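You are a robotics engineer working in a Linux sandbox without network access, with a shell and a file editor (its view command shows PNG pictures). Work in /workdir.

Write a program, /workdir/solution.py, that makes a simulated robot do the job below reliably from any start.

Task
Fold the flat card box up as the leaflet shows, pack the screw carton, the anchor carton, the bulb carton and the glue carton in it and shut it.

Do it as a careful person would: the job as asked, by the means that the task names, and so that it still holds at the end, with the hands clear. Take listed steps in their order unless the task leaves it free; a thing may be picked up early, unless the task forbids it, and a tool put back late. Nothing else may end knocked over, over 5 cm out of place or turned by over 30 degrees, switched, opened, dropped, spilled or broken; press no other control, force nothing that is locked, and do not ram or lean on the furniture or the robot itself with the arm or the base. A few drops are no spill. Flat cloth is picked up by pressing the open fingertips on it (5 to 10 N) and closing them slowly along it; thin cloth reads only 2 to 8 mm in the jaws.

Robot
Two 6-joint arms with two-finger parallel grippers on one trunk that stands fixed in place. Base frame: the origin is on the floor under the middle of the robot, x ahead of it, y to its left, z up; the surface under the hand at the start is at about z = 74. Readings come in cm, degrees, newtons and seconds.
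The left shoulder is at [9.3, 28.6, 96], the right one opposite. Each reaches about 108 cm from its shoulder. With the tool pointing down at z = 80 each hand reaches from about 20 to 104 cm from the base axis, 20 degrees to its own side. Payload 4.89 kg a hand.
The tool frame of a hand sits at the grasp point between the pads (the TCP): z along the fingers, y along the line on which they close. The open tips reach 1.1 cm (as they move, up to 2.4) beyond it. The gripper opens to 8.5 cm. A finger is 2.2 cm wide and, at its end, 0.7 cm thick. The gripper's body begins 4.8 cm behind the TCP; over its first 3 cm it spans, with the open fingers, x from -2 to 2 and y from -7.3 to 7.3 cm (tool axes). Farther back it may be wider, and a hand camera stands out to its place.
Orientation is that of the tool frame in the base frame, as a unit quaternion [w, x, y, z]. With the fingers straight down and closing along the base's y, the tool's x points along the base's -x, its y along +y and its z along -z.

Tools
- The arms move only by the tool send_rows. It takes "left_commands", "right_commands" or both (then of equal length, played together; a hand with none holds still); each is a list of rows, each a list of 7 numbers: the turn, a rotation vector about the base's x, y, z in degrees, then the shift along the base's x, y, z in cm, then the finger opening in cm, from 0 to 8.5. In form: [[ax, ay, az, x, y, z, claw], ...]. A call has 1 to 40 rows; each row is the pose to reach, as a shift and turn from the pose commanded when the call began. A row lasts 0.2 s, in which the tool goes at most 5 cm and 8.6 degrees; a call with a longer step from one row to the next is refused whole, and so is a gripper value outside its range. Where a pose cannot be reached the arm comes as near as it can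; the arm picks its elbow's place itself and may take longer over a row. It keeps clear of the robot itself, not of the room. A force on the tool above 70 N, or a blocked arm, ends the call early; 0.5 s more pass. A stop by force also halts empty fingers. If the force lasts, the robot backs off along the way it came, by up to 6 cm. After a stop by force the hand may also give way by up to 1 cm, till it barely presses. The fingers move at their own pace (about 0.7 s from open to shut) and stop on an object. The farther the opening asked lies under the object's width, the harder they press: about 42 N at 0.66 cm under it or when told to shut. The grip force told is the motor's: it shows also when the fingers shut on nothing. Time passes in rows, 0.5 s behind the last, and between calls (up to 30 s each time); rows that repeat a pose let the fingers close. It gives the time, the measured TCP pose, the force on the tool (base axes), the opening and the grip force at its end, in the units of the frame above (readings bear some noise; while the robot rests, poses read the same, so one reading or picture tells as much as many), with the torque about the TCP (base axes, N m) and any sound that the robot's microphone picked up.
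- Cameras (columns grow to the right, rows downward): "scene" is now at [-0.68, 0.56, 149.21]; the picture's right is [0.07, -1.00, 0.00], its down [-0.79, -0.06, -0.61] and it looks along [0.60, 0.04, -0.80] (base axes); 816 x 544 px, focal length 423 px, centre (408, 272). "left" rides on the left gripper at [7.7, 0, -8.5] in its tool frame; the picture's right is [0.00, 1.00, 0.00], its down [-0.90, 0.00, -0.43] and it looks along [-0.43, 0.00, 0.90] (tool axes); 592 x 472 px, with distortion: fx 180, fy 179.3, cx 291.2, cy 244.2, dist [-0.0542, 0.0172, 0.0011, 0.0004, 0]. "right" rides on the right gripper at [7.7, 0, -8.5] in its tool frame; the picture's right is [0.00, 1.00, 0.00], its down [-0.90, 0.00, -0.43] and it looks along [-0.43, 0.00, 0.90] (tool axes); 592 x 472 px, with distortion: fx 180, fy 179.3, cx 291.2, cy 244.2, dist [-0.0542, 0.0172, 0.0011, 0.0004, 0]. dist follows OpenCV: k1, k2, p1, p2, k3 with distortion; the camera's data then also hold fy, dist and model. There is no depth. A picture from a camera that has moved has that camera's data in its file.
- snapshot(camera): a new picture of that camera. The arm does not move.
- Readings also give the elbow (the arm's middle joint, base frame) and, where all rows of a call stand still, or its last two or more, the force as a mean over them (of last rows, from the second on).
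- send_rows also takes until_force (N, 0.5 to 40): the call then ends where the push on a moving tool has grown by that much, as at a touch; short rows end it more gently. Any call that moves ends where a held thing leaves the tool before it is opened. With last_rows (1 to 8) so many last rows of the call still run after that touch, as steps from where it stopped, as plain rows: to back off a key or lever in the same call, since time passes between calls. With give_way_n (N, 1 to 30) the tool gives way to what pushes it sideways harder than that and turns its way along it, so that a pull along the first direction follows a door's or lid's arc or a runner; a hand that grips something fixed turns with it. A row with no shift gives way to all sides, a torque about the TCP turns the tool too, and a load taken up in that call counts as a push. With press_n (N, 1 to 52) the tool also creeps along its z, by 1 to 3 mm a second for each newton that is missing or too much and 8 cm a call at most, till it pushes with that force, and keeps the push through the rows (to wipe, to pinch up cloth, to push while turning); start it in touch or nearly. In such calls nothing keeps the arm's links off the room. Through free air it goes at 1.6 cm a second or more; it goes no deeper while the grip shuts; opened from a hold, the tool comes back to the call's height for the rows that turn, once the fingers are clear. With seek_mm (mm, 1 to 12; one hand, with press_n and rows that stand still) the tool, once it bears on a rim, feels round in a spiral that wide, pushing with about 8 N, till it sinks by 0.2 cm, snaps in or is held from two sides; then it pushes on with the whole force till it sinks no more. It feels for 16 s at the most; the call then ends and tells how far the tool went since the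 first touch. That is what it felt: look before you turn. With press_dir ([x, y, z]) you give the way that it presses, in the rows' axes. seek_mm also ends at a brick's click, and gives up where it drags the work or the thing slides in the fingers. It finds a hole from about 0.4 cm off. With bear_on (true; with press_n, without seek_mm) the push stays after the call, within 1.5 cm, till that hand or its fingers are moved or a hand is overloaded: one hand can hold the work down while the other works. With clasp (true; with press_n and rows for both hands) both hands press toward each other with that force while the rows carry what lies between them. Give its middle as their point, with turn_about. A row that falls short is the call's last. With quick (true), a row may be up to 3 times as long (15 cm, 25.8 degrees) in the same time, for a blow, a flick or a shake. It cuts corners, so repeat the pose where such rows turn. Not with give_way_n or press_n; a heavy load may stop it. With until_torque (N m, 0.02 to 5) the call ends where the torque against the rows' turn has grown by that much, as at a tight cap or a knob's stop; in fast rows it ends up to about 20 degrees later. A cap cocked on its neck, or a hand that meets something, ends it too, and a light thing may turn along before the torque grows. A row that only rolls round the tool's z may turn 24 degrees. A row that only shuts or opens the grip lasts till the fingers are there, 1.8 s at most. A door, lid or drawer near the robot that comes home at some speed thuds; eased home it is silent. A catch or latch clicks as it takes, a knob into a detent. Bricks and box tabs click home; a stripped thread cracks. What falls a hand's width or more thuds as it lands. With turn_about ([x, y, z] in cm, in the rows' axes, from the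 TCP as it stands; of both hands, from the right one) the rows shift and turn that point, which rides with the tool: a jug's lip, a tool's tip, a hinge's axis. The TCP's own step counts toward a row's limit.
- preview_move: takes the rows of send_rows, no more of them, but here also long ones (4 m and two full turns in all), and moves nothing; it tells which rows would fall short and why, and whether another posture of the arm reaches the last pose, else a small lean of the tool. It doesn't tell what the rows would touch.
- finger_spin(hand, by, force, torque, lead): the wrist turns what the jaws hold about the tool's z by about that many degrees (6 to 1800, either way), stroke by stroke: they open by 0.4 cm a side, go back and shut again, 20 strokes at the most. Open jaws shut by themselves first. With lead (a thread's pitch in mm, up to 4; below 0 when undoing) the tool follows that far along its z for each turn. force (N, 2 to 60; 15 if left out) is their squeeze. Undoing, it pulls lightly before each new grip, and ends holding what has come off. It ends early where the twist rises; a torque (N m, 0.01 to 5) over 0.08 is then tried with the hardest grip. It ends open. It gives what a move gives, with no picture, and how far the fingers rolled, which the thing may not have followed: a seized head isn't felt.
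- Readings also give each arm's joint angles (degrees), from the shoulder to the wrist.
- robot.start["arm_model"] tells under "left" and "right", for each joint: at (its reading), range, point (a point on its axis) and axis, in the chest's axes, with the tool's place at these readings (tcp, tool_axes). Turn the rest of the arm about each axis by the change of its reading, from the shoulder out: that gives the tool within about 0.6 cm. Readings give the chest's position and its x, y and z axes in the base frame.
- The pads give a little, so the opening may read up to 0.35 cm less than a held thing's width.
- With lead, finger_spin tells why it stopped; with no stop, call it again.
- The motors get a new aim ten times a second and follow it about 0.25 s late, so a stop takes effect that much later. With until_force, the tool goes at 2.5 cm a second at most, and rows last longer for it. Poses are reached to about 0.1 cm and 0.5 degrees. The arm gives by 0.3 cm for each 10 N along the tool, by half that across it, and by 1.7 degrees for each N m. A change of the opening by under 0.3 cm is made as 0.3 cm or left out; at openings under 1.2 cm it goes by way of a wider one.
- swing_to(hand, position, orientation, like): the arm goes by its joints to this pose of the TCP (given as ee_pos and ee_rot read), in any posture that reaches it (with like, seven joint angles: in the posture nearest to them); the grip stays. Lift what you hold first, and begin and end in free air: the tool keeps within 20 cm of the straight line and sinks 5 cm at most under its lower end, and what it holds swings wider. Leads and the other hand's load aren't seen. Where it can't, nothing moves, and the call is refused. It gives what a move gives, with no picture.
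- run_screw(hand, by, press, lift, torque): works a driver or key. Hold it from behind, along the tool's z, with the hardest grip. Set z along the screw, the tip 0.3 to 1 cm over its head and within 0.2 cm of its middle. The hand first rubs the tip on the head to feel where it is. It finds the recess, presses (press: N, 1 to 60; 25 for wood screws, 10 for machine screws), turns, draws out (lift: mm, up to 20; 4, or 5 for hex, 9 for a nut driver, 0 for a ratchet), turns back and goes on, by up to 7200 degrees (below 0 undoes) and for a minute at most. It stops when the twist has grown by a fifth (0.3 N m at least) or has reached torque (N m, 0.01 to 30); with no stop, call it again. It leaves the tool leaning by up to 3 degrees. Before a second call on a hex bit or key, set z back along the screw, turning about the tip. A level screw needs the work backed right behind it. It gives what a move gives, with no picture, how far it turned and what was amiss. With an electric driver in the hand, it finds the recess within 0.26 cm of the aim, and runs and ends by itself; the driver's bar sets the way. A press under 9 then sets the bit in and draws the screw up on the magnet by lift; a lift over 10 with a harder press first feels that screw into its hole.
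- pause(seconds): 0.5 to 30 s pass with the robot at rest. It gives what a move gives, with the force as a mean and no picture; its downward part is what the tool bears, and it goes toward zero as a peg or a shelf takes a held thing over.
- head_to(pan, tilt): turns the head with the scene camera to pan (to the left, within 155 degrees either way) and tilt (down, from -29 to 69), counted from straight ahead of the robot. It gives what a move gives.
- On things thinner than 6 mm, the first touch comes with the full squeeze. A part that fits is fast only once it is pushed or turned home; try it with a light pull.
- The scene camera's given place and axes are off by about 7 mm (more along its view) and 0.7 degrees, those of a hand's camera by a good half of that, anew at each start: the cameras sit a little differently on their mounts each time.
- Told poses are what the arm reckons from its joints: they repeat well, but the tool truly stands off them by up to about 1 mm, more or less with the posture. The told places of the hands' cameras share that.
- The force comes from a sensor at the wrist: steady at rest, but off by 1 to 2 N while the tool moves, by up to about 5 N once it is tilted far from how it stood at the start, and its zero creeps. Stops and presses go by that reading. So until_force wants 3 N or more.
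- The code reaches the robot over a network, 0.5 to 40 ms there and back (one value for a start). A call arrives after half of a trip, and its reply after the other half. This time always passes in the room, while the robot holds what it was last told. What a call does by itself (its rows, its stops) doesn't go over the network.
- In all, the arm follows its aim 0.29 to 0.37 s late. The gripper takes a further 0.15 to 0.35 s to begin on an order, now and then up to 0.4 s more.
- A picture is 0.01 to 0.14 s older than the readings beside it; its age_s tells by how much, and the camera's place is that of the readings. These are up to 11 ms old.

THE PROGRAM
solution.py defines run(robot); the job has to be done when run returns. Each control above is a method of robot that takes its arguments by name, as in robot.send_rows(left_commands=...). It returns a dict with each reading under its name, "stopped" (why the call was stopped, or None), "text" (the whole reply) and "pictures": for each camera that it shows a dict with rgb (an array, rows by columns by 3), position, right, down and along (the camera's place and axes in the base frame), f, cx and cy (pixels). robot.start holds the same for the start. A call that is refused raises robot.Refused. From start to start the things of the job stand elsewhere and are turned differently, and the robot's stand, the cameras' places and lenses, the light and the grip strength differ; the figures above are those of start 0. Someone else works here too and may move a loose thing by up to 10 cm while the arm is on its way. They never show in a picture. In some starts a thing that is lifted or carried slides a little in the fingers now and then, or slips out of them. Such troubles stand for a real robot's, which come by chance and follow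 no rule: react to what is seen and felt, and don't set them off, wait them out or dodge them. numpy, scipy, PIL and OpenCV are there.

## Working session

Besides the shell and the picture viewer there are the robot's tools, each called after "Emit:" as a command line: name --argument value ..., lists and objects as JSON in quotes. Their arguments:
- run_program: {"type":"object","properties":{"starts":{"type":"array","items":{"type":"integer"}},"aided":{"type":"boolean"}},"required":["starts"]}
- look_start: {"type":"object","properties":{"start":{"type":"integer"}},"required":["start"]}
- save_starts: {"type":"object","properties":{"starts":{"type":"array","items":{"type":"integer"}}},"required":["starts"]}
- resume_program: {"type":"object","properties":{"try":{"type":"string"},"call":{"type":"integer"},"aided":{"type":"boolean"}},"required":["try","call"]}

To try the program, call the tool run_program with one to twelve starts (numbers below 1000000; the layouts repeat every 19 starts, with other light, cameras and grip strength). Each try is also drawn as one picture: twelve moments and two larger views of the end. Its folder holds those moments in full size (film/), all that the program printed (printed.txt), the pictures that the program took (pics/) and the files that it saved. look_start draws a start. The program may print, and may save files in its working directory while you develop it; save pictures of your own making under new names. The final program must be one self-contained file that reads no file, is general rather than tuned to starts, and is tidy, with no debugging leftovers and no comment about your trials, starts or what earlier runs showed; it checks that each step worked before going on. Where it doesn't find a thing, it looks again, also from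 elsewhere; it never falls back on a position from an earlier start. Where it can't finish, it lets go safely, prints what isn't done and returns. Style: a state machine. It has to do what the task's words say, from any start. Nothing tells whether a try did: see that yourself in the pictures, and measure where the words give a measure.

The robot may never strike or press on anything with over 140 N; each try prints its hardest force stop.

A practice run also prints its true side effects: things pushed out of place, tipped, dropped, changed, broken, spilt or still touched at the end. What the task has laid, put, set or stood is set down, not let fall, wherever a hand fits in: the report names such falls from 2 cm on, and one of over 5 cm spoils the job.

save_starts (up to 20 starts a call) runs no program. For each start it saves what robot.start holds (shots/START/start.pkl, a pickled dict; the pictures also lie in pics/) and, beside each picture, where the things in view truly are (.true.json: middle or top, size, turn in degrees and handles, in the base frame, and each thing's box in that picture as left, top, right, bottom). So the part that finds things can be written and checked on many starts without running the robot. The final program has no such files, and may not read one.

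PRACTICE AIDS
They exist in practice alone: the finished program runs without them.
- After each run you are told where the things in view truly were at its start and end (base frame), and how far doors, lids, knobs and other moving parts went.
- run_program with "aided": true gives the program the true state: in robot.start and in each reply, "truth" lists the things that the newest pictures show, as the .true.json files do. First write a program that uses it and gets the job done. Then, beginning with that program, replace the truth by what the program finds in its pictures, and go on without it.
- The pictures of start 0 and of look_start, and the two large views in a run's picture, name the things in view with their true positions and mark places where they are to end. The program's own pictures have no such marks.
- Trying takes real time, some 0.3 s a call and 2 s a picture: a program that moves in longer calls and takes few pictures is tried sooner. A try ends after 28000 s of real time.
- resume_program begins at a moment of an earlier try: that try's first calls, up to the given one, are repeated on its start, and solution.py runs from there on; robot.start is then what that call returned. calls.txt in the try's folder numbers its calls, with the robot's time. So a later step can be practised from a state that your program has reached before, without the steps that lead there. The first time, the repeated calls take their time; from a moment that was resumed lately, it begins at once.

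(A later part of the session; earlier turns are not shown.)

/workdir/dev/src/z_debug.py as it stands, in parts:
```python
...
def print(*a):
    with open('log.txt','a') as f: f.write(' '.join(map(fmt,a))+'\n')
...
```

```bash
cd /workdir/dev; cat src/d_arms.py src/e_skills.py | tail -n +331
```

```text
        self.go(hand, path[:-9:-1])
        self.go(hand, self.arms.shifted(hand, 5 * Z))

    def crease_front(self):
        """Stands the front wall up against the ears and starts the creases at its top."""
        def at(point, lean=20):
            return self.pad(point, hanging(-X, Y, lean), 4.5, Y)

        self.brace('right', Y)
        self.lift_edge('left', 'inner wall', crease_of('wall top'), hanging(-X, Y, 12), 4.5, 5.6)
        self.go('left', [at((0, 16.3, 3.8), 12), at((0, 15.7, 3.1))], step=0.5, dwell=0.2)
        path = ([at(arc(crease_of('front wall'), Y, 6.7, t)) for t in np.linspace(28, 118, 18)]
                + [at(arc((0, 9.65, 5.25), Y, 3.3 + 0.9 * k, 168 + 47 * k), 20 - 20 * k) for k in np.linspace(0, 0.6, 6)])
        self.go('left', path, dwell=3)
        self.go('left', path[:10:-1] + [at((0, 16, 8))])

    def roll_over(self):
        """Rolls the front wall over the ears till its tabs click into the floor. Tells whether they did."""
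        def at(point, opening, lean):
            return self.pad(point, hanging(-X, Y, lean), opening, -Y)

        def inside(gap):
            """The inner finger on the inner wall, which is this angle off the front wall; the outer one backs that."""
            k, lean = ramp(gap, 20, 110), 35 * ramp(gap, 30, 108)
            radius = 3.7 - 0.4 * k + 0.75 * ramp(gap, 55, 30)
            point = arc(arc((0, 8.95 + 0.26 * k, 5.25 + 0.54 * k), -Y, radius, gap - 90), -Y, CARD / 2, gap)
            return at(point, (9.8 - point[1]) / cos(lean), lean)

        def squeezing(v, opening=0, lean=0):
            return self.pad((0, v, 0.8), hanging(-X, Y, lean), opening, Y)

        self.go('left', self.over('left', at((0, 16, 11.5), 4.7, 35))
                + [at(arc(crease_of('front wall'), Y, 7.5, t), 4.7, 35) for t in np.linspace(55, 118, 10)], dwell=0.4)
        self.peek('up', ['left'])
        self.go('left', [inside(gap) for gap in np.linspace(104, 20, 28)], dwell=0.6)
        self.go('left', squeezing(9.8, 3.5), dwell=0.6)
        clicks = self.arms.clicks
        for pose in (squeezing(9.8, 2), squeezing(9.8, 1.3), squeezing(9.3)):
            self.go('left', pose, dwell=1)
        self.peek('shut', ['left'])
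        for _ in range(6):
            if self.arms.clicks > clicks and self.arms.measured('left').opening < 1.2:
                break
            self.go('left', squeezing(9.3, lean=10), dwell=1)
            self.go('left', squeezing(9.3), dwell=1)
            self.note('rocked', self.arms.measured('left').opening)
        locked = self.arms.clicks > clicks and self.arms.measured('left').opening < 1.2
        self.go('left', self.arms.shifted('left', opening=3), dwell=0.6)
        return locked

    def swing_lid(self, angle, flap_share):
        """Takes the lid by its flap and swings it up with the back wall; the flap turns along by that share."""
        def carried(t, opening=0):
            flap = 75 + flap_share * t
            tip = arc(arc(crease_of('back wall'), -Y, 23.4 - 0.15 * ramp(t, 20, 100), t), -Y, 2.4, flap)
            return self.pad(arc(tip, -Y, CARD / 2, flap - 90), hanging(-X, -Y, 90 - flap), opening, -Y)

        start = self.belief['back wall']
        if start < 3:
            self.push_up('flap', 0, -X, 80)
            self.go('right', carried(start, 7), step=0.4)
        else:
            self.come_down('right', between(carried(start, 7), carried(start)._replace(opening=7), 0.8), 12)
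        self.go('right', carried(start), step=0.4, dwell=0.8)
        self.note('pinched', self.arms.measured('right').opening)
        if self.arms.measured('right').opening < 0.1:
            raise Trouble('the fingers missed the flap')
        self.go('right', [carried(t) for t in np.linspace(start, angle, 21)], dwell=3)
        rest = 0.35 * angle
        self.go('right', [carried(t) for t in np.linspace(angle, rest, 12)] + [carried(rest, 4)], dwell=0.6)
        self.go('right', self.arms.shifted('right', 5 * Z))
        self.belief['back wall'] = rest

    def on_lid(self, angle):
        return self.holding('left', arc((0, -9.65, CARD), -Y, 7.85, angle))

    def press_lid(self):
        """The left hand holds the lid flat on the table, with the tray tipped up behind it."""
        above = self.belief['back wall'] + 12
        self.come_down('left', self.on_lid(above))
        self.go('left', [self.on_lid(t) for t in np.linspace(above, 0, 15)])
        self.bear('left', 40)
        self.belief['lying on'] = 'lid'

    def release_lid(self):
        self.go('left', [self.on_lid(t) for t in np.linspace(0, 55, 20)])
        self.arms.settle('left')
        self.belief['lying on'] = 'floor'

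    # shutting

    def behind_lid(self, point):
        return self.pad(point, hanging(-X, -Y, 40), 7.3, Y)

    def straddling(self, angle):
        """The right hand's pose with one pad on the back wall and the other on the lid, open by this angle."""
        point = back_of_lid(angle, 6)
        _, v, z = point - (0, -9.85, 3.8)
        return self.pad(point, hanging(-X, -Y, np.degrees(np.arctan2(z, v))), np.hypot(v, z), Y)

    def tucking(self, v, height):
        return self.flanks((0, v, height), hanging(Y, Y, 30), 6, -Y)


# ---------------------------------------------------------------- packing

SLOTS = {'screw': (-2.7, -4.2), 'bulb': (3.3, -3.7), 'anchor': (2.7, 3.8), 'glue': (-3.3, 3.3)}
STOWAGE = np.array([(-7.7, -9.3), (7.7, 7.6)])      # the part of the floor that the wings and the flap leave free
VIEWPOINTS = ((0, 0, 9), (-7, 0, 11), (0, 8, 11), (-7, 8, 14), (0, -6, 16), (-12, 0, 18))
OVER_WALLS = 7.5


class Packer(Skills):
    """The left hand finds the cartons, takes them and sets them down in the box."""

    def __init__(self, robot):
        super().__init__(robot)
        self.last_seen = {}     # each carton's place
        self.stowed = {}        # the outlines, in the box frame, of those that were seen in the box

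    def in_box(self, place):
        return covers((18.3, 19.3), self.belief['place'], placed((0, 0, 0), place))

    def ground(self, place):
        if self.in_box(place):
            return TABLE + CARD
        return TABLE + BOARD[2] * covers(BOARD, self.room.board, placed((0, 0, 0), place))

    def outline(self, carton):
        points = placed(along(mirrored((0.5, -0.5), (0.5, 0.5)) + [(0.5, -0.5)], 0.1)[0] * carton.size, carton.place)
        return self.box_turn().inv().apply(points - placed((0, 0, 0), self.belief['place']))[:, :2]

    @staticmethod
    def across(place, height, opening):
        """The pose with the fingertips at this height, across the width of a carton at a place."""
        camera = about(Z, place[2]).apply(X)
        turn = hanging(camera * np.sign(camera @ (Y - X / 2)))
        return Pose(placed((0, 0, finger_reach(opening)), place, height), turn, opening)

    def see(self, name, view):
        return find_carton(view, self.belief[view.camera], name, self.ground)

    def survey(self, name):
        """Looks over the whole table till this carton shows, and notes where any others do."""
        for spot in (None, (48, 22), (48, 0)):
            if spot:
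                self.go('left', self.across((*spot, 0), TABLE + 30, 8.5), dwell=0.4)
            else:
                self.park('left')
            view = self.view('left' if spot else 'scene')
            for other in CARTONS.keys() - self.stowed.keys():
                carton = self.see(other, view)
                if carton:
                    self.last_seen[other] = carton.place
            if name in self.last_seen:
                return
        raise Trouble(f'the {name} carton is not to be seen')

    def locate(self, name):
        """Looks at a carton from near by, and from other sides if its outline is not clear."""
        if name not in self.last_seen:
            self.survey(name)
        place = self.last_seen.pop(name)
        for x, y, height in VIEWPOINTS:
            self.go('left', self.over('left', self.across(place + (x, y, 0), TABLE + height, 8)), dwell=0.4)
            carton = self.see(name, self.view('left'))
            self.note(name, carton)
            if carton and carton.miss < 0.35:
                return carton
        raise Trouble(f'the {name} carton is not to be made out')

    def pick(self, name, carton):
        """Grips a carton after a last look from just above it, and tells how it lay."""
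        for _ in range(3):
            self.go('left', self.across(carton.place, TABLE + 6.5, carton.size[1] + 2.2), dwell=0.4)
            aimed, seen = carton, self.see(name, self.view('left'))
            self.note(' last', seen)
            if seen and seen.miss < 0.35:
                carton = seen
            if np.linalg.norm((carton.place - aimed.place)[:2]) < 1.5:
                break
        width = carton.size[1]
        self.come_down('left', self.across(carton.place, carton.foot + 0.35, width + 2.2), 6)
        self.go('left', self.across(carton.place, carton.foot + 0.35, width - 0.25), step=0.3, dwell=0.8)
        self.note('grip', self.arms.reply['left_width'], self.arms.reply['left_grip_force'])
        if not self.gripping(width):
            raise Trouble(f'the fingers missed the {name} carton')
        return carton

    def gripping(self, width):
        return self.arms.reply['left_grip_force'] > 4 and abs(self.arms.measured('left').opening - width) < 0.5

    def free_slot(self, name, size):
        """The spot nearest to this carton's own that has room for it and the fingers."""
        spots = np.mgrid[-4:4.1:0.1, size[0] / 2 - 8.3:7.2 - size[0] / 2:0.1].reshape(2, -1).T
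        for outline in self.stowed.values():
            u, v = abs(spots[:, None] - outline).T
            spots = spots[((v > size[0] / 2 + 0.4) | (u > size[1] / 2 + np.where(v < 2, 2.0, 0.4))).all(0)]
        if not len(spots):
            self.stowed.clear()
            raise Trouble(f'there is no room left for the {name} carton')
        return spots[np.linalg.norm(spots - SLOTS[name], axis=1).argmin()]

    def set_down(self, pose):
        """Lowers the carton in the hand till it bears, near this pose, and lets go of it."""
        self.go('left', self.over('left', pose, OVER_WALLS)[:2], step=2, dwell=0.4, carrying=True)
        for height, step in ((1.2, 0.5), (-0.6, 0.15)):
            if self.go('left', pose._replace(tcp=pose.tcp + height * Z), step=step, until_force=4, carrying=True):
                break
        self.note('down', self.lag('left', pose), self.arms.reply['left_width'], self.force('left'))
        if self.lag('left', pose)[2] > 2.2:
            raise Trouble('the carton met something on its way down')
        self.go('left', self.arms.shifted('left', opening=pose.opening + 1.1), dwell=0.8)

    def move_carton(self, name, carton):
        slot = self.free_slot(name, carton.size)
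        carton = self.pick(name, carton)
        taken = self.arms.aim['left']

        def goal():
            return self.pose((*slot, CARD + 0.35), hanging(Y), taken.opening)

        try:
            self.go('left', self.over('left', goal(), OVER_WALLS)[:2], step=2, dwell=0.4, carrying=True)
            self.look()
            self.set_down(goal())
        except Trouble:
            if self.gripping(carton.size[1]):
                self.set_down(taken)
            raise
        self.last_seen[name] = np.array([*goal().tcp[:2], self.belief['place'][2] + 90])

    def nudge_carton(self, name, carton):
        """Draws a carton that lies in the box away from the walls, under the fingertips."""
        outline = self.outline(carton)
        shift = np.maximum(STOWAGE[0] + 0.7 - outline.min(0), 0) + np.minimum(STOWAGE[1] - 0.7 - outline.max(0), 0)
        self.come_down('left', self.pose((*outline.mean(0), CARD + carton.size[2]), hanging(Y)), OVER_WALLS)
        self.go('left', self.arms.shifted('left'), dwell=1, press_n=5)
        self.go('left', self.arms.shifted('left', self.box_turn().apply((*shift, 0))), step=0.3, dwell=0.4, press_n=5)
        self.stand_back(left=4)
        self.look()
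        self.last_seen[name] = carton.place
```

```bash
cd /workdir/dev; cat src/b_vision.py src/c_table.py; cat L ed.py mont.py
```

```text
# ---------------------------------------------------------------- seeing

CARD_OVER_TABLE = 0.19      # how much warmer in hue card is than the table


class View:
    """One picture, as shadow-proof hues and log brightness, with its camera."""

    def __init__(self, camera, picture):
        self.camera, self.picture = camera, picture
        self.axes = np.array([picture[key] for key in ('right', 'down', 'along')])
        logs = np.log(cv2.GaussianBlur(np.asarray(picture['rgb'], np.float32), (0, 0), 0.6) + 4)
        self.light = logs.mean(2)
        self.red = logs[..., 0] - logs[..., 1]
        self.yellow = logs[..., 1] - logs[..., 2]
        self.warm = self.yellow + 0.4 * self.red

    def project(self, points, mount):
        """Pixels of base-frame points; mount is the camera's shift and turn from its told place."""
        p = self.picture
        q = (points - np.asarray(p['position'])) @ self.axes.T - mount[:3]
        q = q @ about(mount[3:], 1).as_matrix()
        depth = np.maximum(q[..., 2], 0.3 * np.hypot(q[..., 0], q[..., 1]) + 1e-6)
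        x, y = q[..., 0] / depth, q[..., 1] / depth
        if p.get('dist') is not None:
            k1, k2, p1, p2, k3 = p['dist']
            r2 = x * x + y * y
            gain = 1 + r2 * (k1 + r2 * (k2 + r2 * k3))
            x, y = (x * gain + 2 * p1 * x * y + p2 * (r2 + 2 * x * x),
                    y * gain + 2 * p2 * x * y + p1 * (r2 + 2 * y * y))
        return np.stack([p['f'] * x + p['cx'], p.get('fy', p['f']) * y + p['cy']], -1)


def sample(image, pixels):
    """The image's values at pixels; NaN outside it."""
    return ndimage.map_coordinates(image, [pixels[..., 1], pixels[..., 0]], float, order=1, cval=np.nan)


class Belief(dict):
    """What is known: the box's place and folds, each camera's error on its mount and the hue of card in it."""

    def __init__(self):
        super().__init__({'lying on': 'floor', **{name: 0.0 for name in PANELS}}, place=np.zeros(3),
                         scene=np.zeros(6), left=np.zeros(6), right=np.zeros(6))

    def edge_points(self):
        """All panels' edges in the base frame: points on the outer face, on the inner one, and a step along."""
        frames = folded(self)
        return placed(np.concatenate([
            np.array([points, points + CARD * Z, points + 0.1 * ways]) @ frames[name][0].T + frames[name][1]
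            for name, (points, ways) in EDGES.items()], axis=1), self['place'])

    def silhouette(self, view, pixels=None):
        if pixels is None:
            pixels = view.project(self.edge_points(), self[view.camera])
        mask = np.zeros(view.warm.shape, np.uint8)
        ends = np.cumsum([len(points) for points, _ in EDGES.values()])
        for face in (pixels[0], pixels[1], (pixels[0] + pixels[1]) / 2):
            for polygon in np.split(np.round(face * 8).astype(np.int32), ends[:-1]):
                cv2.fillPoly(mask, [polygon], 1, shift=3)
        return cv2.morphologyEx(mask, cv2.MORPH_CLOSE, np.ones((3, 3), np.uint8))

    def card_hue(self, view):
        if ('hue', view.camera) in self:
            return self['hue', view.camera]
        seen = view.warm[(self.silhouette(view) > 0) & (view.warm > 0.28) & (view.light > 4.2)]
        return np.median(seen) if seen.size else 9.0

    def cardness(self, view):
        """1 where the picture shows card, -1 where it shows table, 0 where it shows neither."""
        hue = (view.warm - self.card_hue(view)) / CARD_OVER_TABLE + 1
        known = ((view.light > 3.5) & (hue > -0.4) & (hue < 2.4)).astype(np.uint8)
        return np.clip(4 * hue - 2, -1, 1) * cv2.erode(known, np.ones((3, 3), np.uint8))

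    def match_outline(self, view, span):
        """Pairs points of the box's silhouette with card-to-table edges up to span pixels away.

        Gives the points' faces and numbers, the edges' pixels and their normals."""
        pixels = view.project(self.edge_points(), self[view.camera])
        mask = self.silhouette(view, pixels)
        normal = (pixels[2] - pixels[0])[:, ::-1] * (1, -1)
        normal = np.r_[normal, -normal]
        normal /= np.linalg.norm(normal, axis=1, keepdims=True) + 1e-9
        number = np.arange(len(normal)) % pixels.shape[1]
        face = (((pixels[1] - pixels[0])[number] * normal).sum(1) > 0).astype(int)
        start = pixels[face, number]
        across = sample(mask, start[:, None] + np.array([-3, 2.5, 5])[:, None] * normal[:, None])
        rim = (across[:, 0] > 0.5) & (across[:, 1:].sum(1) < 0.3)
        face, number, start, normal = face[rim], number[rim], start[rim], normal[rim]

        steps = np.arange(-span - 4, span + 4.1, 0.5)
        line = start[:, None] + steps[:, None] * normal[:, None]
        hue = (sample(view.warm, line) - self.card_hue(view)) / CARD_OVER_TABLE + 1
        hue[~(sample(view.light, line) > 3.75)] = np.nan
        windows = np.lib.stride_tricks.sliding_window_view(hue, 17, axis=1)
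        inside, outside = windows[..., :5].mean(2), windows[..., -5:].mean(2)
        drop = windows @ np.r_[np.ones(8), 0, -np.ones(8)] / 8
        fits = (inside > 0.55) & (inside < 2.2) & (outside > -0.55) & (outside < 0.6) & (drop > 0.35)
        best = np.where(fits, drop, 0).argmax(1)
        rows = np.flatnonzero(fits.any(1) & (best > 0) & (best < drop.shape[1] - 1))
        pick = rows, best[rows]
        share = (windows[pick][:, 4:13] - outside[pick][:, None]) / (inside - outside)[pick][:, None].clip(0.3)
        offset = steps[best[rows] + 8] + (share.clip(0, 1).mean(1) - 0.5) * 4.5
        return face[rows], number[rows], start[rows] + offset[:, None] * normal[rows], normal[rows]

    def fit(self, views, doubts, spans=(12, 6, 3)):
        """Adjusts the entries named in doubts (their standard deviations) till the silhouette fits the views.

        Gives the number of edge points that agree and the standard deviations that are left."""
        prior = np.hstack([self[key] for key in doubts])
        sigma = np.hstack(list(doubts.values()))
        cuts = np.cumsum([np.size(doubt) for doubt in doubts.values()])[:-1]

        def misses(change):
            for key, value in zip(doubts, np.split(prior + change * sigma, cuts)):
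                self[key] = value if value.size > 1 else value[0]
            points = self.edge_points()
            return np.concatenate([
                ((view.project(points[face, number], self[view.camera]) - edge) * normal).sum(1)
                for view, (face, number, edge, normal) in zip(views, matches)])

        change, unit = np.zeros(len(prior)), np.eye(len(prior))
        for span in spans:
            matches = [self.match_outline(view, span) for view in views]
            miss = misses(change)
            slope = np.array([(misses(change + 0.01 * row) - miss) / 0.01 for row in unit]).T
            step = np.zeros(len(prior))
            for scale in np.geomspace(span, 0.6, 8):
                weighted = slope.T / (1 + ((miss + slope @ step) / scale) ** 2)
                spread = np.linalg.inv(weighted @ slope + unit)
                step = -spread @ (weighted @ miss + change)
            change += step
            miss = misses(change)
        return int((abs(miss) < 1.2).sum()), dict(zip(doubts, np.split(np.sqrt(np.diag(spread)) * sigma, cuts)))

    def set_fold(self, name, angle):
        """Sets a panel's fold, and those of the panels that go with it."""
        self[name] = angle
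        if name == 'front wall':
            self.update({'wall top': angle, 'inner wall': angle ** 2 / 90})
        for ear, panel in PANELS.items():
            if name[0] == 'side' and panel.parent == name and self[ear] < 10:
                self[ear] = -37 * ramp(angle, 60, 88)

    def scan(self, views, names):
        """Tries each named panel over its whole swing, and keeps the fold that covers card best."""
        maps = [self.cardness(view) for view in views]
        for name in names:
            def covered(angle):
                self.set_fold(name, angle)
                points = self.edge_points()
                return sum(np.vdot(self.silhouette(view, view.project(points, self[view.camera])), cardness)
                           for view, cardness in zip(views, maps)) - 2 * min(abs(angle - expected), 30)

            expected = self[name]
            lowest = -40 if 'ear' in name[0] else 0
            self.set_fold(name, max([*range(lowest, 101, 10), expected], key=covered))

    def mismatch(self, views):
        """The share of the pixels along the silhouette that are card outside it or table inside it."""
        wrong = known = 1
        for view in views:
            mask = self.silhouette(view)
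            band = cv2.morphologyEx(mask, cv2.MORPH_GRADIENT, np.ones((21, 21), np.uint8)) > 0
            agreement = (self.cardness(view) * (2.0 * mask - 1))[band]
            wrong, known = wrong + (agreement < -0.5).sum(), known + (abs(agreement) > 0.5).sum()
        return wrong / known

    def update_from(self, views, unsure):
        """Finds the box's place near the last one, and the folds of the unsure panels."""
        self.scan(views, unsure)
        if self.mismatch(views) > 0.05:
            self.fit(views[:1], {'place': (2, 2, 4)}, (14, 7))
            self.scan(views, unsure)
        self.fit(views, {'place': (1, 1, 2), **{name: 10 for name in unsure}}, (12, 7, 4, 3))


CELL = 0.5
GRID = np.moveaxis(np.mgrid[14:100:CELL, -70:60:CELL, 0:1], 0, -1)[:, :, 0]


def on_grid(points):
    """Column and row of base-frame points in a map over GRID."""
    return ((points - GRID[0, 0]) / CELL)[..., 1::-1]


def covers(size, place, points):
    """Which points lie over a rectangle of that size at that place."""
    local = placed(points - placed((0, 0, 0), place), (0, 0, -place[2]))
    return (abs(local[..., :2]) < np.divide(size[:2], 2)).all(-1)


class TopView:
    """A picture laid flat on the table; its hue is 0 on the table and 1 on card."""

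    def __init__(self, view, belief):
        pixels = view.project(GRID + TABLE * Z, belief[view.camera])
        warm, light = sample(view.warm, pixels), sample(view.light, pixels)
        ahead = GRID[..., 0] > 32
        self.lit = light > np.nanmedian(light[ahead]) - 0.8
        self.hue = (warm - np.nanmedian(warm[ahead])) / CARD_OVER_TABLE
        self.bare = self.lit & (abs(self.hue) < 0.4)
        self.box = sample(belief.silhouette(view), pixels) > 0.5

    def search(self, shape, place, likely, turns):
        """Where a shape, drawn here at place, lies best on likely cells amid bare table; and how well (0 to 1)."""
        best, radius = (0, place), 90
        for turn in turns:
            matrix = cv2.getRotationMatrix2D(tuple(on_grid(placed((0, 0, 0), place))), float(turn), 1)
            matrix[:, 2] += radius - on_grid(placed((0, 0, 0), place))
            body = cv2.warpAffine(shape.astype(float), matrix, (2 * radius + 1,) * 2)
            ring = cv2.dilate(body, np.ones((7, 7))) - body
            score = (signal.correlate(likely * 1.0, body / body.sum(), 'same', 'fft')
                     * (0.5 + 0.5 * signal.correlate(self.bare * 1.0, ring / ring.sum(), 'same', 'fft')))
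            cell = np.unravel_index(score.argmax(), score.shape)
            if score[cell] > best[0]:
                best = score[cell], np.array([*GRID[cell][:2], place[2] + turn])
        return best[::-1]

    def find_box(self, drawn_at):
        place, score = self.search(self.box, drawn_at, self.lit & (self.hue > 0.5), range(-70, 71, 2))
        if score < 0.35:
            raise Trouble('the box is not to be seen')
        return place

    def find_board(self):
        drawn_at = GRID.mean((0, 1))
        wood = (self.hue > 0.3) & ~self.box & ~self.find_leaflet() & (self.beyond_edge() > 1)
        likely = ndimage.binary_closing(wood, iterations=6)
        place, score = self.search(covers(BOARD, drawn_at, GRID), drawn_at, likely, range(0, 180, 2))
        if score < 0.4:
            raise Trouble('the goods board is not to be seen')
        return place

    def find_leaflet(self):
        """The cells that the leaflet stands on or hides."""
        white = self.lit & (self.hue < -0.5) & (GRID[..., 0] > 45) & (abs(GRID[..., 1] + 15) < 50)
        labels, count = ndimage.label(ndimage.binary_opening(white))
        sizes = np.bincount(labels.ravel())[1:]
        if not count or sizes.max() * CELL ** 2 < 100:
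            raise Trouble('the leaflet is not to be seen')
        hull = cv2.convexHull(cv2.findNonZero((labels == sizes.argmax() + 1).astype(np.uint8)))
        return cv2.fillConvexPoly(np.zeros(white.shape, np.uint8), hull, 1) > 0

    def beyond_edge(self):
        """How far each cell lies beyond the table's near edge."""
        strips = np.moveaxis(np.mgrid[-2.75:3:0.5, -45:45, 0:1], 0, -1)

        def contrast(line):
            bare = np.nan_to_num(sample(self.bare, on_grid(placed(strips, line))))
            return (bare * np.sign(strips[..., 0])).mean()

        x, _, yaw = max(((x, 0, yaw) for x in np.arange(14, 46, CELL) for yaw in range(-20, 21)), key=contrast)
        return (GRID - x * X) @ [cos(yaw), sin(yaw), 0]


Carton = namedtuple('Carton', 'place foot size miss')
BEARINGS = np.array([cos(np.arange(0, 360, 15)), sin(np.arange(0, 360, 15))])
CORNERS = np.array([(u, v, z) for u in (-0.5, 0.5) for v in (-0.5, 0.5) for z in (0, 1)])


def carton_colour(view, name):
    """The pixels that have this carton's colour, judged against the table's."""
    wood = (view.warm > 0.14) & (view.light > 4)
    red = view.red - np.median(view.red[wood])
    yellow = view.yellow - np.percentile(view.yellow[wood], 25)
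    return (view.light > 2.9) & {
        'screw': (yellow < -0.3) & (red < -0.22) & (yellow < 0.65 * red),
        'anchor': (yellow > 0.62) & (red < 0.3 * yellow),
        'bulb': (red > 0.32) & (yellow < 0.6 * red),
        'glue': (red < -0.3) & (yellow > 0.65 * red),
    }[name]


def fit_carton(view, mount, name, blob, start, foot_at):
    """The way of lying, near start, in which the carton best fills the blob's convex outline."""
    extent = (blob @ BEARINGS).max(0) + 0.5
    a, b, c = CARTONS[name]
    fits = []
    for size, handicap in (((a, b, c), 0), ((a, c, b), 0.05), ((b, c, a), 0.08)):
        def misses(place):
            miss = (view.project(placed(CORNERS * size, place, foot), mount) @ BEARINGS).max(0) - extent
            return miss - np.clip(miss.mean(), -2, 0.7)     # colour bleeds past an edge

        for yaw in (0, 60, 120):
            place = (*start[:2], yaw)
            for _ in range(2):
                foot = foot_at(place)
                place = optimize.least_squares(misses, place, x_scale=(1, 1, 20), max_nfev=20).x
            pixel = np.sqrt(a * b / len(blob))
            fits.append(Carton(place, foot, size, np.sqrt(np.mean(misses(place) ** 2)) * pixel + handicap))
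    return min(fits, key=lambda fit: fit.miss)


def find_carton(view, mount, name, foot_at):
    """The best fit of this carton to a patch of its colour, or None; foot_at tells the ground's height."""
    mask = ndimage.binary_opening(carton_colour(view, name), np.ones((2, 2)))
    labels, _ = ndimage.label(ndimage.binary_dilation(mask, np.ones((7, 7))))
    pixels = view.project(GRID + (TABLE + 1.5) * Z, mount)
    cells = ndimage.map_coordinates(labels, [pixels[..., 1], pixels[..., 0]], order=0)
    areas = np.bincount(cells.ravel()) * CELL ** 2
    fits = [fit_carton(view, mount, name, np.argwhere((labels == k) & mask)[:, ::-1],
                       GRID[cells == k].mean(0), foot_at)
            for k in range(1, len(areas)) if 10 < areas[k] < 120 and mask[labels == k].sum() > 25]
    return min(fits, key=lambda fit: fit.miss, default=None)


# What a stage needs, in the box frame: points (u, v) with their distance from other things,
# points with table under them, and where each hand's wrist gets nearest to its shoulder.
Needs = namedtuple('Needs', 'free borne wrists')
SHOULDERS = {'left': (6, 42), 'right': (6, -42)}
NEAREST_WRIST = 29
HANDY = (50, -7, 0)     # the box's place that suits the arms best
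OUTLINE = along(mirrored((8.7, 20.7), (14.3, 15), (14.3, -15), (13, -31), (7, -37.3)) + [(8.7, 20.7)], 2.5)[0][:, :2]
FLAT_BLANK = Needs(
    free=[(OUTLINE, 0.5), ([(15.5, -3)], 2.5), ([(14.2, -26)], 2.5), ([(0, 21.5)], 3), ([(0, -39)], 3)],
    borne=[(-13, 9), (-13, -9), (-11, -33)],
    wrists=[('right', (-15, -3)), ('right', (-13.6, -10.3)), ('right', (0, -38)), ('left', (0, 31)),
            ('left', (-13.6, 10.3))])
FAR_WING = Needs(
    free=[(along([(9.3, 10), (9.3, -15), (13, -20), (13, -31), (7, -37.3)], 2.5)[0][:, :2], 0.5),
          ([(-9, 10), (0, 10), (9, 10)], 5), ([(14.2, -26)], 2.5), ([(0, -39)], 3)],
    borne=[(-10, 9), (-11, -33)],
    wrists=[('right', (0, -38))])
NEAR_WING = Needs(
    free=[(along([(9.3, 10), (9.3, -33), (7, -37.3)], 2.5)[0][:, :2], 1.5), ([(-9, 10), (0, 10), (9, 10)], 5)],
    borne=[(-10, 9), (-15, -26)],
    wrists=[('right', (-13.7, -25))])


class Room:
    """What stands on the table and where it ends: tells where the box can be worked on."""

    def __init__(self, top):
        self.board = top.find_board()
        taken = top.find_leaflet() | covers(BOARD, self.board, GRID)
        self.clearance = (ndimage.distance_transform_edt(~taken) - ndimage.distance_transform_edt(taken)) * CELL
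        self.support = top.beyond_edge()

    @staticmethod
    def spread(points, places):
        """Box-frame points (u, v) for the box at each of many places: places by points by (x, y, z)."""
        x, y, yaw = np.reshape(places, (-1, 3)).T[..., None]
        u, v = np.transpose(points)
        return np.stack([x + u * cos(yaw) - v * sin(yaw), y + u * sin(yaw) + v * cos(yaw), 0 * x * u], -1)

    def least(self, field, points, places):
        cells = on_grid(self.spread(points, places))
        return ndimage.map_coordinates(field, [cells[..., 1], cells[..., 0]], order=1, mode='nearest').min(1)

    def margins(self, needs, places):
        return np.array(
            [self.least(self.clearance, points, places) - distance for points, distance in needs.free]
            + [self.least(self.support, needs.borne, places)]
            + [np.linalg.norm(self.spread([point], places)[:, 0, :2] - SHOULDERS[hand], axis=1) - NEAREST_WRIST
               for hand, point in needs.wrists])

    def best_place(self, needs, liked):
        """The place that meets the needs well and is nearest to the liked one."""
        places = np.mgrid[36:60:0.5, -26:2, -24:25:2].reshape(3, -1).T
        off = (((places - liked) / (30, 30, 45)) ** 2).sum(1)
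        return places[(np.exp(-self.margins(needs, places)).sum(0) + off).argmin()]

    def will_do(self, needs, place, best, slack):
        """Whether a place meets the needs nearly as well as the best one."""
        enough = min(self.margins(needs, best).min(), 2) - slack
        return self.margins(needs, place).min() > enough and abs(place[2] - best[2]) < 6 + 4 * slack

    def way(self, needs, start, goal):
        """Places from start to goal, bowed so as to keep the box off the other things."""
        share = np.linspace(0, 1, 25)[1:, None]
        ways = [start + (goal - start) * share + np.sin(np.pi * share) * (x, y, 0)
                for x in (0, -1.5, -3, -5) for y in (0, -1.5, -3, -5)]
        return max(ways, key=lambda way: np.minimum(self.least(self.clearance, needs.free[0][0], way), 1.5).sum())


#!/bin/bash
n=${1:-$(ls /workdir/runs | tail -1 | cut -d_ -f1)}; date +%H:%M:%S
for d in /workdir/runs/${n}*; do echo "##### $(basename $d)"; (cat $d/log.txt 2>/dev/null || cat $d/printed.txt) | sed -E 's/\.0([,)])/\1/g; s/ off\((-?0(\.[01][0-9]?)?,){2}-?0(\.[0-3][0-9]?)?\)//' | grep -v -E "^== (find_blank|make_room)"; done
def sub(f,a,b,cnt=1):
    f='/workdir/dev/src/'+f; s=open(f).read(); assert a in s,(f,a); open(f,'w').write(s.replace(a,b,cnt))
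def span(f,a,b,new):
    """replace from a up to (not including) b"""
    f='/workdir/dev/src/'+f; s=open(f).read(); i=s.index(a); j=s.index(b,i+1) if b else len(s); open(f,'w').write(s[:i]+new+s[j:])
import sys,cv2,numpy as np,glob,os
def mont(files,out,cols=3,scale=1.0,crop=None):
    ims=[]
    for f in files:
        im=cv2.imread(f)
        if crop: im=im[crop[1]:crop[3],crop[0]:crop[2]]
        im=cv2.resize(im,None,fx=scale,fy=scale,interpolation=cv2.INTER_CUBIC if scale>1 else cv2.INTER_AREA)
        cv2.putText(im,os.path.basename(f)[:-4],(4,16),0,0.5,(0,255,0),1)
        ims.append(im)
    H=max(i.shape[0] for i in ims);W=max(i.shape[1] for i in ims)
    ims=[cv2.copyMakeBorder(i,0,H-i.shape[0],0,W-i.shape[1],0) for i in ims]
    while len(ims)%cols: ims.append(ims[0]*0)
    cv2.imwrite(out,np.vstack([np.hstack(ims[i:i+cols]) for i in range(0,len(ims),cols)]))
if __name__=='__main__':
    mont(sys.argv[3:],'/workdir/dev/m.png',int(sys.argv[1]),float(sys.argv[2]))
```

```bash
cd /workdir/dev; sed -i -E 's/\bSTATES\b/HISTORY/g' src/z_debug.py; python - <<'E'
import ast,glob
def names(s):
    o=set()
    for n in ast.parse(s).body:
        if isinstance(n,(ast.FunctionDef,ast.ClassDef)): o.add(n.name)
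        elif isinstance(n,ast.Assign):
            for t in n.targets:
                o|={x.id for x in ast.walk(t) if isinstance(x,ast.Name)}
    return o
a=names(''.join(open(f).read() for f in sorted(glob.glob('src/[a-y]_*.py')))); b=names(open('src/z_debug.py').read()); print(a&b)
E
python build.py peek; ls ../runs | tail -4
```

```text
{'Belief', 'run', 'Job'}
044_start12
044_start16
045_start12
045_start16
```

Emit:
run_program --starts '[12,16]' --aided true

```text
start 12: the program ran to its end; ended at 1665 s after 749 calls; force stops 0; side effects: none; picture: runs/046_start12/film.png
truly, at the start (base frame, cm): flat card box middle [50.4, -10.4, 74.1], turned 171.0 degrees; screw carton middle [75.3, 26.7, 75.9], turned -68.0 degrees; flat card box inside top [50.4, -10.6, 74.3], turned 171.0 degrees; anchor carton middle [68.7, 23.7, 75.9], turned -65.0 degrees; bulb carton middle [62.2, 20.7, 76.2], turned -62.0 degrees; glue carton middle [55.6, 17.7, 75.8], turned -68.0 degrees; flat card box left side middle [62.0, -12.2, 74.1], turned to 0.0 degrees (shut 90.0, open 0.0); flat card box back wall middle [48.6, -22.5, 74.1], turned to -0.0 degrees (shut 90.0, open 0.0); flat card box left back ear middle [60.1, -24.2, 74.1], turned to 0.0 degrees (shut 90.0, open 0.0); flat card box front wall middle [52.3, 1.7, 74.1], turned to -0.0 degrees (shut 90.0, open 0.0); goods board middle [65.5, 22.2, 74.4], turned -65.0 degrees; flat card box left front ear middle [63.8, -0.1, 74.1], turned to -0.0 degrees (shut 90.0, open 0.0); flat card box right side middle [38.8, -8.7, 74.1], turned to 0.0 degrees (shut 90.0, open 0.0); flat card box wall top middle [52.7, 4.5, 74.1], turned to -0.0 degrees (shut 90.0, open 0.0); flat card box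 right back ear middle [37.0, -20.7, 74.1], turned to 0.0 degrees (shut 90.0, open 0.0); flat card box inner wall middle [53.1, 7.3, 74.1], turned to 0.0 degrees (shut 90.0, open 0.0)
truly, at the end (base frame, cm): flat card box middle [49.8, -8.8, 74.1], turned -179.0 degrees; screw carton middle [75.3, 26.7, 75.9], turned -68.0 degrees; flat card box inside top [49.8, -9.0, 74.3], turned -179.0 degrees; anchor carton middle [68.7, 23.7, 75.9], turned -65.0 degrees; bulb carton middle [62.2, 20.7, 76.2], turned -62.0 degrees; glue carton middle [55.6, 17.7, 75.8], turned -68.0 degrees; flat card box lid flap middle [50.6, -43.0, 80.8], turned to 22.4 degrees (shut 90.0, open 0.0); flat card box right lid wing middle [39.7, -32.9, 77.6], turned to 0.3 degrees (shut 90.0, open 0.0); flat card box lid middle [50.4, -32.3, 77.5], turned to -2.2 degrees (shut 90.0, open 0.0); flat card box left lid wing middle [58.9, -32.0, 79.6], turned to 94.6 degrees (shut 90.0, open 0.0); flat card box right back ear middle [43.7, -18.4, 76.7], turned to 88.5 degrees (shut 90.0, open 0.0); flat card box back wall middle [50.1, -21.0, 74.8], turned to 15.2 degrees (shut 90.0, open 0.0); flat card box left back ear middle [56.3, -18.1, 76.7], turned to 89.0 degrees (shut 90.0, open 0.0)
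truly, parts that move: flat card box left side turns from 90 (shut) to 0 (open) degrees: 0 at the start, 0 to 157.8 on the way, 89.9 at the end; flat card box back wall turns from 90 (shut) to 0 (open) degrees: -0 at the start, -0 to 90.5 on the way, 15.2 at the end; flat card box left back ear turns from 90 (shut) to 0 (open) degrees: 0 at the start, -68.4 to 155.8 on the way, 89 at the end; flat card box front wall turns from 90 (shut) to 0 (open) degrees: -0 at the start, -0 to 90.7 on the way, 89.4 at the end; flat card box left front ear turns from 90 (shut) to 0 (open) degrees: -0 at the start, -68.4 to 156.2 on the way, 89.6 at the end; flat card box right side turns from 90 (shut) to 0 (open) degrees: 0 at the start, 0 to 157.9 on the way, 90 at the end; flat card box wall top turns from 90 (shut) to 0 (open) degrees: -0 at the start, -0 to 97.7 on the way, 91.1 at the end; flat card box right back ear turns from 90 (shut) to 0 (open) degrees: 0 at the start, -68.8 to 155.3 on the way, 88.5 at the end

start 16: the program ran to its end; ended at 1190 s after 556 calls; force stops 0; side effects: none; picture: runs/046_start16/film.png
truly, at the start (base frame, cm): flat card box middle [37.6, -9.3, 74.1], turned -160.0 degrees; screw carton middle [34.4, 30.0, 75.9], turned 38.0 degrees; flat card box inside top [37.6, -9.5, 74.3], turned -160.0 degrees; anchor carton middle [39.1, 24.5, 75.9], turned 41.0 degrees; bulb carton middle [43.9, 19.1, 76.2], turned 44.0 degrees; glue carton middle [48.6, 13.6, 75.8], turned 38.0 degrees; goods board middle [41.5, 21.8, 74.4], turned 41.0 degrees; flat card box left side middle [48.6, -5.2, 74.1], turned to 0.0 degrees (shut 90.0, open 0.0); flat card box left back ear middle [52.7, -16.7, 74.1], turned to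 0.0 degrees (shut 90.0, open 0.0); box leaflet middle [72.4, -26.4, 87.3], turned -102.0 degrees; flat card box left front ear middle [44.3, 6.2, 74.1], turned to -0.0 degrees (shut 90.0, open 0.0); flat card box back wall middle [41.8, -20.8, 74.1], turned to -0.0 degrees (shut 90.0, open 0.0); flat card box left lid wing middle [56.0, -28.4, 74.1], turned to 0.0 degrees (shut 90.0, open 0.0); flat card box front wall middle [33.3, 2.2, 74.1], turned to -0.0 degrees (shut 90.0, open 0.0); flat card box wall top middle [32.3, 4.9, 74.1], turned to -0.0 degrees (shut 90.0, open 0.0); flat card box lid middle [45.8, -31.7, 74.1], turned to 0.0 degrees (shut 90.0, open 0.0)
truly, at the end (base frame, cm): flat card box middle [51.4, 2.8, 74.1], turned 175.0 degrees; screw carton middle [48.2, -1.3, 75.3], turned 85.0 degrees; flat card box inside top [51.4, 2.6, 74.3], turned 175.0 degrees; anchor carton middle [54.5, 6.1, 75.3], turned 85.0 degrees; bulb carton middle [54.4, -1.5, 75.6], turned 85.0 degrees; glue carton middle [48.4, 6.2, 75.2], turned 85.0 degrees; goods board middle [41.9, 26.2, 74.4], turned 51.0 degrees; flat card box wall top middle [52.2, 12.1, 79.2], turned to 94.8 degrees (shut 90.0, open 0.0); flat card box lid middle [50.4, -8.3, 87.2], turned to 49.0 degrees (shut 90.0, open 0.0); flat card box lid flap middle [50.7, -4.7, 97.1], turned to 53.5 degrees (shut 90.0, open 0.0); flat card box front wall middle [52.3, 12.4, 76.7], turned to 89.5 degrees (shut 90.0, open 0.0); box leaflet middle [72.4, -26.4, 87.3], turned -102.0 degrees; flat card box right lid wing middle [42.1, -5.5, 87.1], turned to 94.8 degrees (shut 90.0, open 0.0); flat card box inner wall middle [52.2, 11.7, 76.7], turned to 84.4 degrees (shut 90.0, open 0.0)
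truly, parts that move: flat card box left side turns from 90 (shut) to 0 (open) degrees: 0 at the start, 0 to 157.8 on the way, 90 at the end; flat card box left back ear turns from 90 (shut) to 0 (open) degrees: 0 at the start, -68.3 to 154.8 on the way, 89.4 at the end; flat card box left front ear turns from 90 (shut) to 0 (open) degrees: -0 at the start, -68.3 to 153.8 on the way, 89.6 at the end; flat card box back wall turns from 90 (shut) to 0 (open) degrees: -0 at the start, -0 to 90.5 on the way, 51.8 at the end; flat card box left lid wing turns from 90 (shut) to 0 (open) degrees: 0 at the start, 0 to 161.6 on the way, 94.5 at the end; flat card box front wall turns from 90 (shut) to 0 (open) degrees: -0 at the start, -0 to 90.6 on the way, 89.5 at the end; flat card box wall top turns from 90 (shut) to 0 (open) degrees: -0 at the start, -0 to 97.5 on the way, 94.8 at the end; flat card box lid turns from 90 (shut) to 0 (open) degrees: 0 at the start, -1.9 to 84.8 on the way, 49 at the end
```

```bash
cd /workdir/dev; ./L 046 | cut -c1-220 | sed -n '1,/##### 046_start16/p' | awk '/== raise_front/{f=1} f' | head -120
```

```text
== raise_front #118 t=271
   lift 0.06 0.70 16.46 0 (-0.45,5.4,1.7)
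  look #140 (49.6,-14.3,2.6) m0.04 FW=50 IW=9/13 
== roll_front #140 t=331
  . up #145 L (-1,-1,1) 4.71 R (-4,3,40) 6.33 FW=87 WT=60 IW=15
  . shut #151 L (1,2,5) 0.91 R (-4,3,40) 6.33 FW=90 WT=71 IW=109
   ! #153 ['heard: click, click']
   rocked 0.91
  . press #159 L (-4,-3,26) 6.19 R (-4,1,38) 6.33 WT=91 IW=88
  look #165 (49.8,-14.3,2.9) m0.04 FW=94/90 
== raise_back #165 t=390
   lift 0.01 0.70 15.32 0 (-0.29,-5.6,1.1)
   pinched 0.29
  look #191 (49.8,-14.5,3.1) m0.04 BW=33 LF=11/22 
== fold_lid_panels #191 t=457
  look #199 (49.8,-14.7,3.1) tilt28 m0.06 BW=28 LF=11/22 
   lift 0.00 0.70 14.69 0 (8,1.7,1.9)
   over (0.82,-1.5,4.6)
  look #216 (49.8,-14.7,3) tilt28 m0.07 W+=96 LF=11/22 
Setback in folding the lid's wings and flap: the panel's edge is not where it was seen
== recover #224 t=538
  look #234 (49.8,-14.3,3) m0.03 LF=19/22 
== raise_back #234 t=560
== fold_lid_panels #234 t=560
  look #242 (49.8,-14.5,2.9) tilt27 m0.06 
Setback in folding the lid's wings and flap: the panel's edge is not where it was seen
== recover #250 t=595
  look #260 (49.7,-14,2.8) m0.02 
== raise_back #260 t=617
== fold_lid_panels #260 t=617
  look #268 (49.7,-14.2,2.8) tilt26 m0.05 
Setback in folding the lid's wings and flap: the panel's edge is not where it was seen
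== recover #276 t=652
  look #286 (49.7,-13.7,2.8) m0.03 
== raise_back #286 t=673
== fold_lid_panels #286 t=673
  look #294 (49.7,-13.8,2.8) tilt26 m0.07 
Setback in folding the lid's wings and flap: the panel's edge is not where it was seen
== recover #302 t=707
  look #312 (49.8,-13.4,2.6) m0.02 
== raise_back #312 t=730
== fold_lid_panels #312 t=730
  look #320 (49.8,-13.6,2.5) off(0.01,0.27,0.18) tilt26 m0.05 
Setback in folding the lid's wings and flap: the panel's edge is not where it was seen
== recover #328 t=765
  look #338 (49.8,-13,2.5) m0.03 
== raise_back #338 t=786
== fold_lid_panels #338 t=786
  look #346 (49.8,-13.3,2.5) off(0.09,0.27,0.02) tilt26 m0.05 
Setback in folding the lid's wings and flap: the panel's edge is not where it was seen
== recover #354 t=820
  look #364 (49.8,-12.8,2.4) m0.02 
== raise_back #364 t=842
== fold_lid_panels #364 t=842
  look #372 (49.9,-13,2.4) off(0.07,0.22,-0.05) tilt25 m0.07 
Setback in folding the lid's wings and flap: the panel's edge is not where it was seen
== recover #380 t=875
  look #390 (49.8,-12.5,2.3) m0.03 
== raise_back #390 t=895
== fold_lid_panels #390 t=895
  look #398 (49.8,-12.7,2.4) tilt25 m0.06 
Setback in folding the lid's wings and flap: the panel's edge is not where it was seen
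== recover #406 t=930
  look #416 (49.7,-12.2,2.3) m0.02 
== raise_back #416 t=951
== fold_lid_panels #416 t=951
  look #424 (49.8,-12.5,2.4) off(0.08,0.25,-0.02) tilt25 m0.06 
Setback in folding the lid's wings and flap: the panel's edge is not where it was seen
== recover #432 t=985
  look #442 (49.7,-12,2.2) m0.02 
== raise_back #442 t=1005
== fold_lid_panels #442 t=1005
  look #450 (49.7,-12.3,2.3) off(0.13,0.21,-0.16) tilt24 m0.06 
Setback in folding the lid's wings and flap: the panel's edge is not where it was seen
== recover #458 t=1040
  look #468 (49.6,-11.7,2.2) m0.02 
== raise_back #468 t=1061
== fold_lid_panels #468 t=1061
  look #476 (49.7,-12,2.3) off(0.07,0.28,-0.16) tilt24 m0.06 
Setback in folding the lid's wings and flap: the panel's edge is not where it was seen
== recover #484 t=1096
  look #494 (49.6,-11.5,2.2) m0.02 
== raise_back #494 t=1117
== fold_lid_panels #494 t=1117
  look #502 (49.7,-11.8,2.2) off(0.08,0.21,-0.07) tilt23 m0.05 
Setback in folding the lid's wings and flap: the panel's edge is not where it was seen
== recover #510 t=1151
  look #520 (49.6,-11.2,2.1) m0.02 
== raise_back #520 t=1172
== fold_lid_panels #520 t=1172
  look #528 (49.6,-11.5,2.2) off(0.1,0.23,-0.1) tilt22 m0.06 
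Setback in folding the lid's wings and flap: the panel's edge is not where it was seen
== recover #536 t=1206
  look #546 (49.6,-10.9,2) m0.02 
== raise_back #546 t=1228
== fold_lid_panels #546 t=1228
  look #554 (49.6,-11.2,2.2) off(0.09,0.25,-0.03) tilt22 m0.05 
Setback in folding the lid's wings and flap: the panel's edge is not where it was seen
== recover #562 t=1262
  look #572 (49.6,-10.6,1.8) m0.02 
== raise_back #572 t=1282
== fold_lid_panels #572 t=1282
  look #580 (49.6,-10.9,1.9) off(0.08,0.26,0.07) tilt21 m0.06 
Setback in folding the lid's wings and flap: the panel's edge is not where it was seen
== recover #588 t=1318
  look #598 (49.6,-10.3,1.6) m0.02 
== raise_back #598 t=1339
== fold_lid_panels #598 t=1339
  look #606 (49.6,-10.6,1.8) off(0.14,0.26,-0.14) tilt20 m0.06 
Setback in folding the lid's wings and flap: the panel's edge is not where it was seen
== recover #614 t=1374
  look #624 (49.6,-10.1,1.7) m0.02 
== raise_back #624 t=1395
== fold_lid_panels #624 t=1395
  look #632 (49.6,-10.4,1.7) off(0.05,0.27,0.02) tilt20 m0.08 
Setback in folding the lid's wings and flap: the panel's edge is not where it was seen
== recover #640 t=1430
  look #650 (49.6,-9.8,1.5) m0.02 
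== raise_back #650 t=1451
== fold_lid_panels #650 t=1451
```

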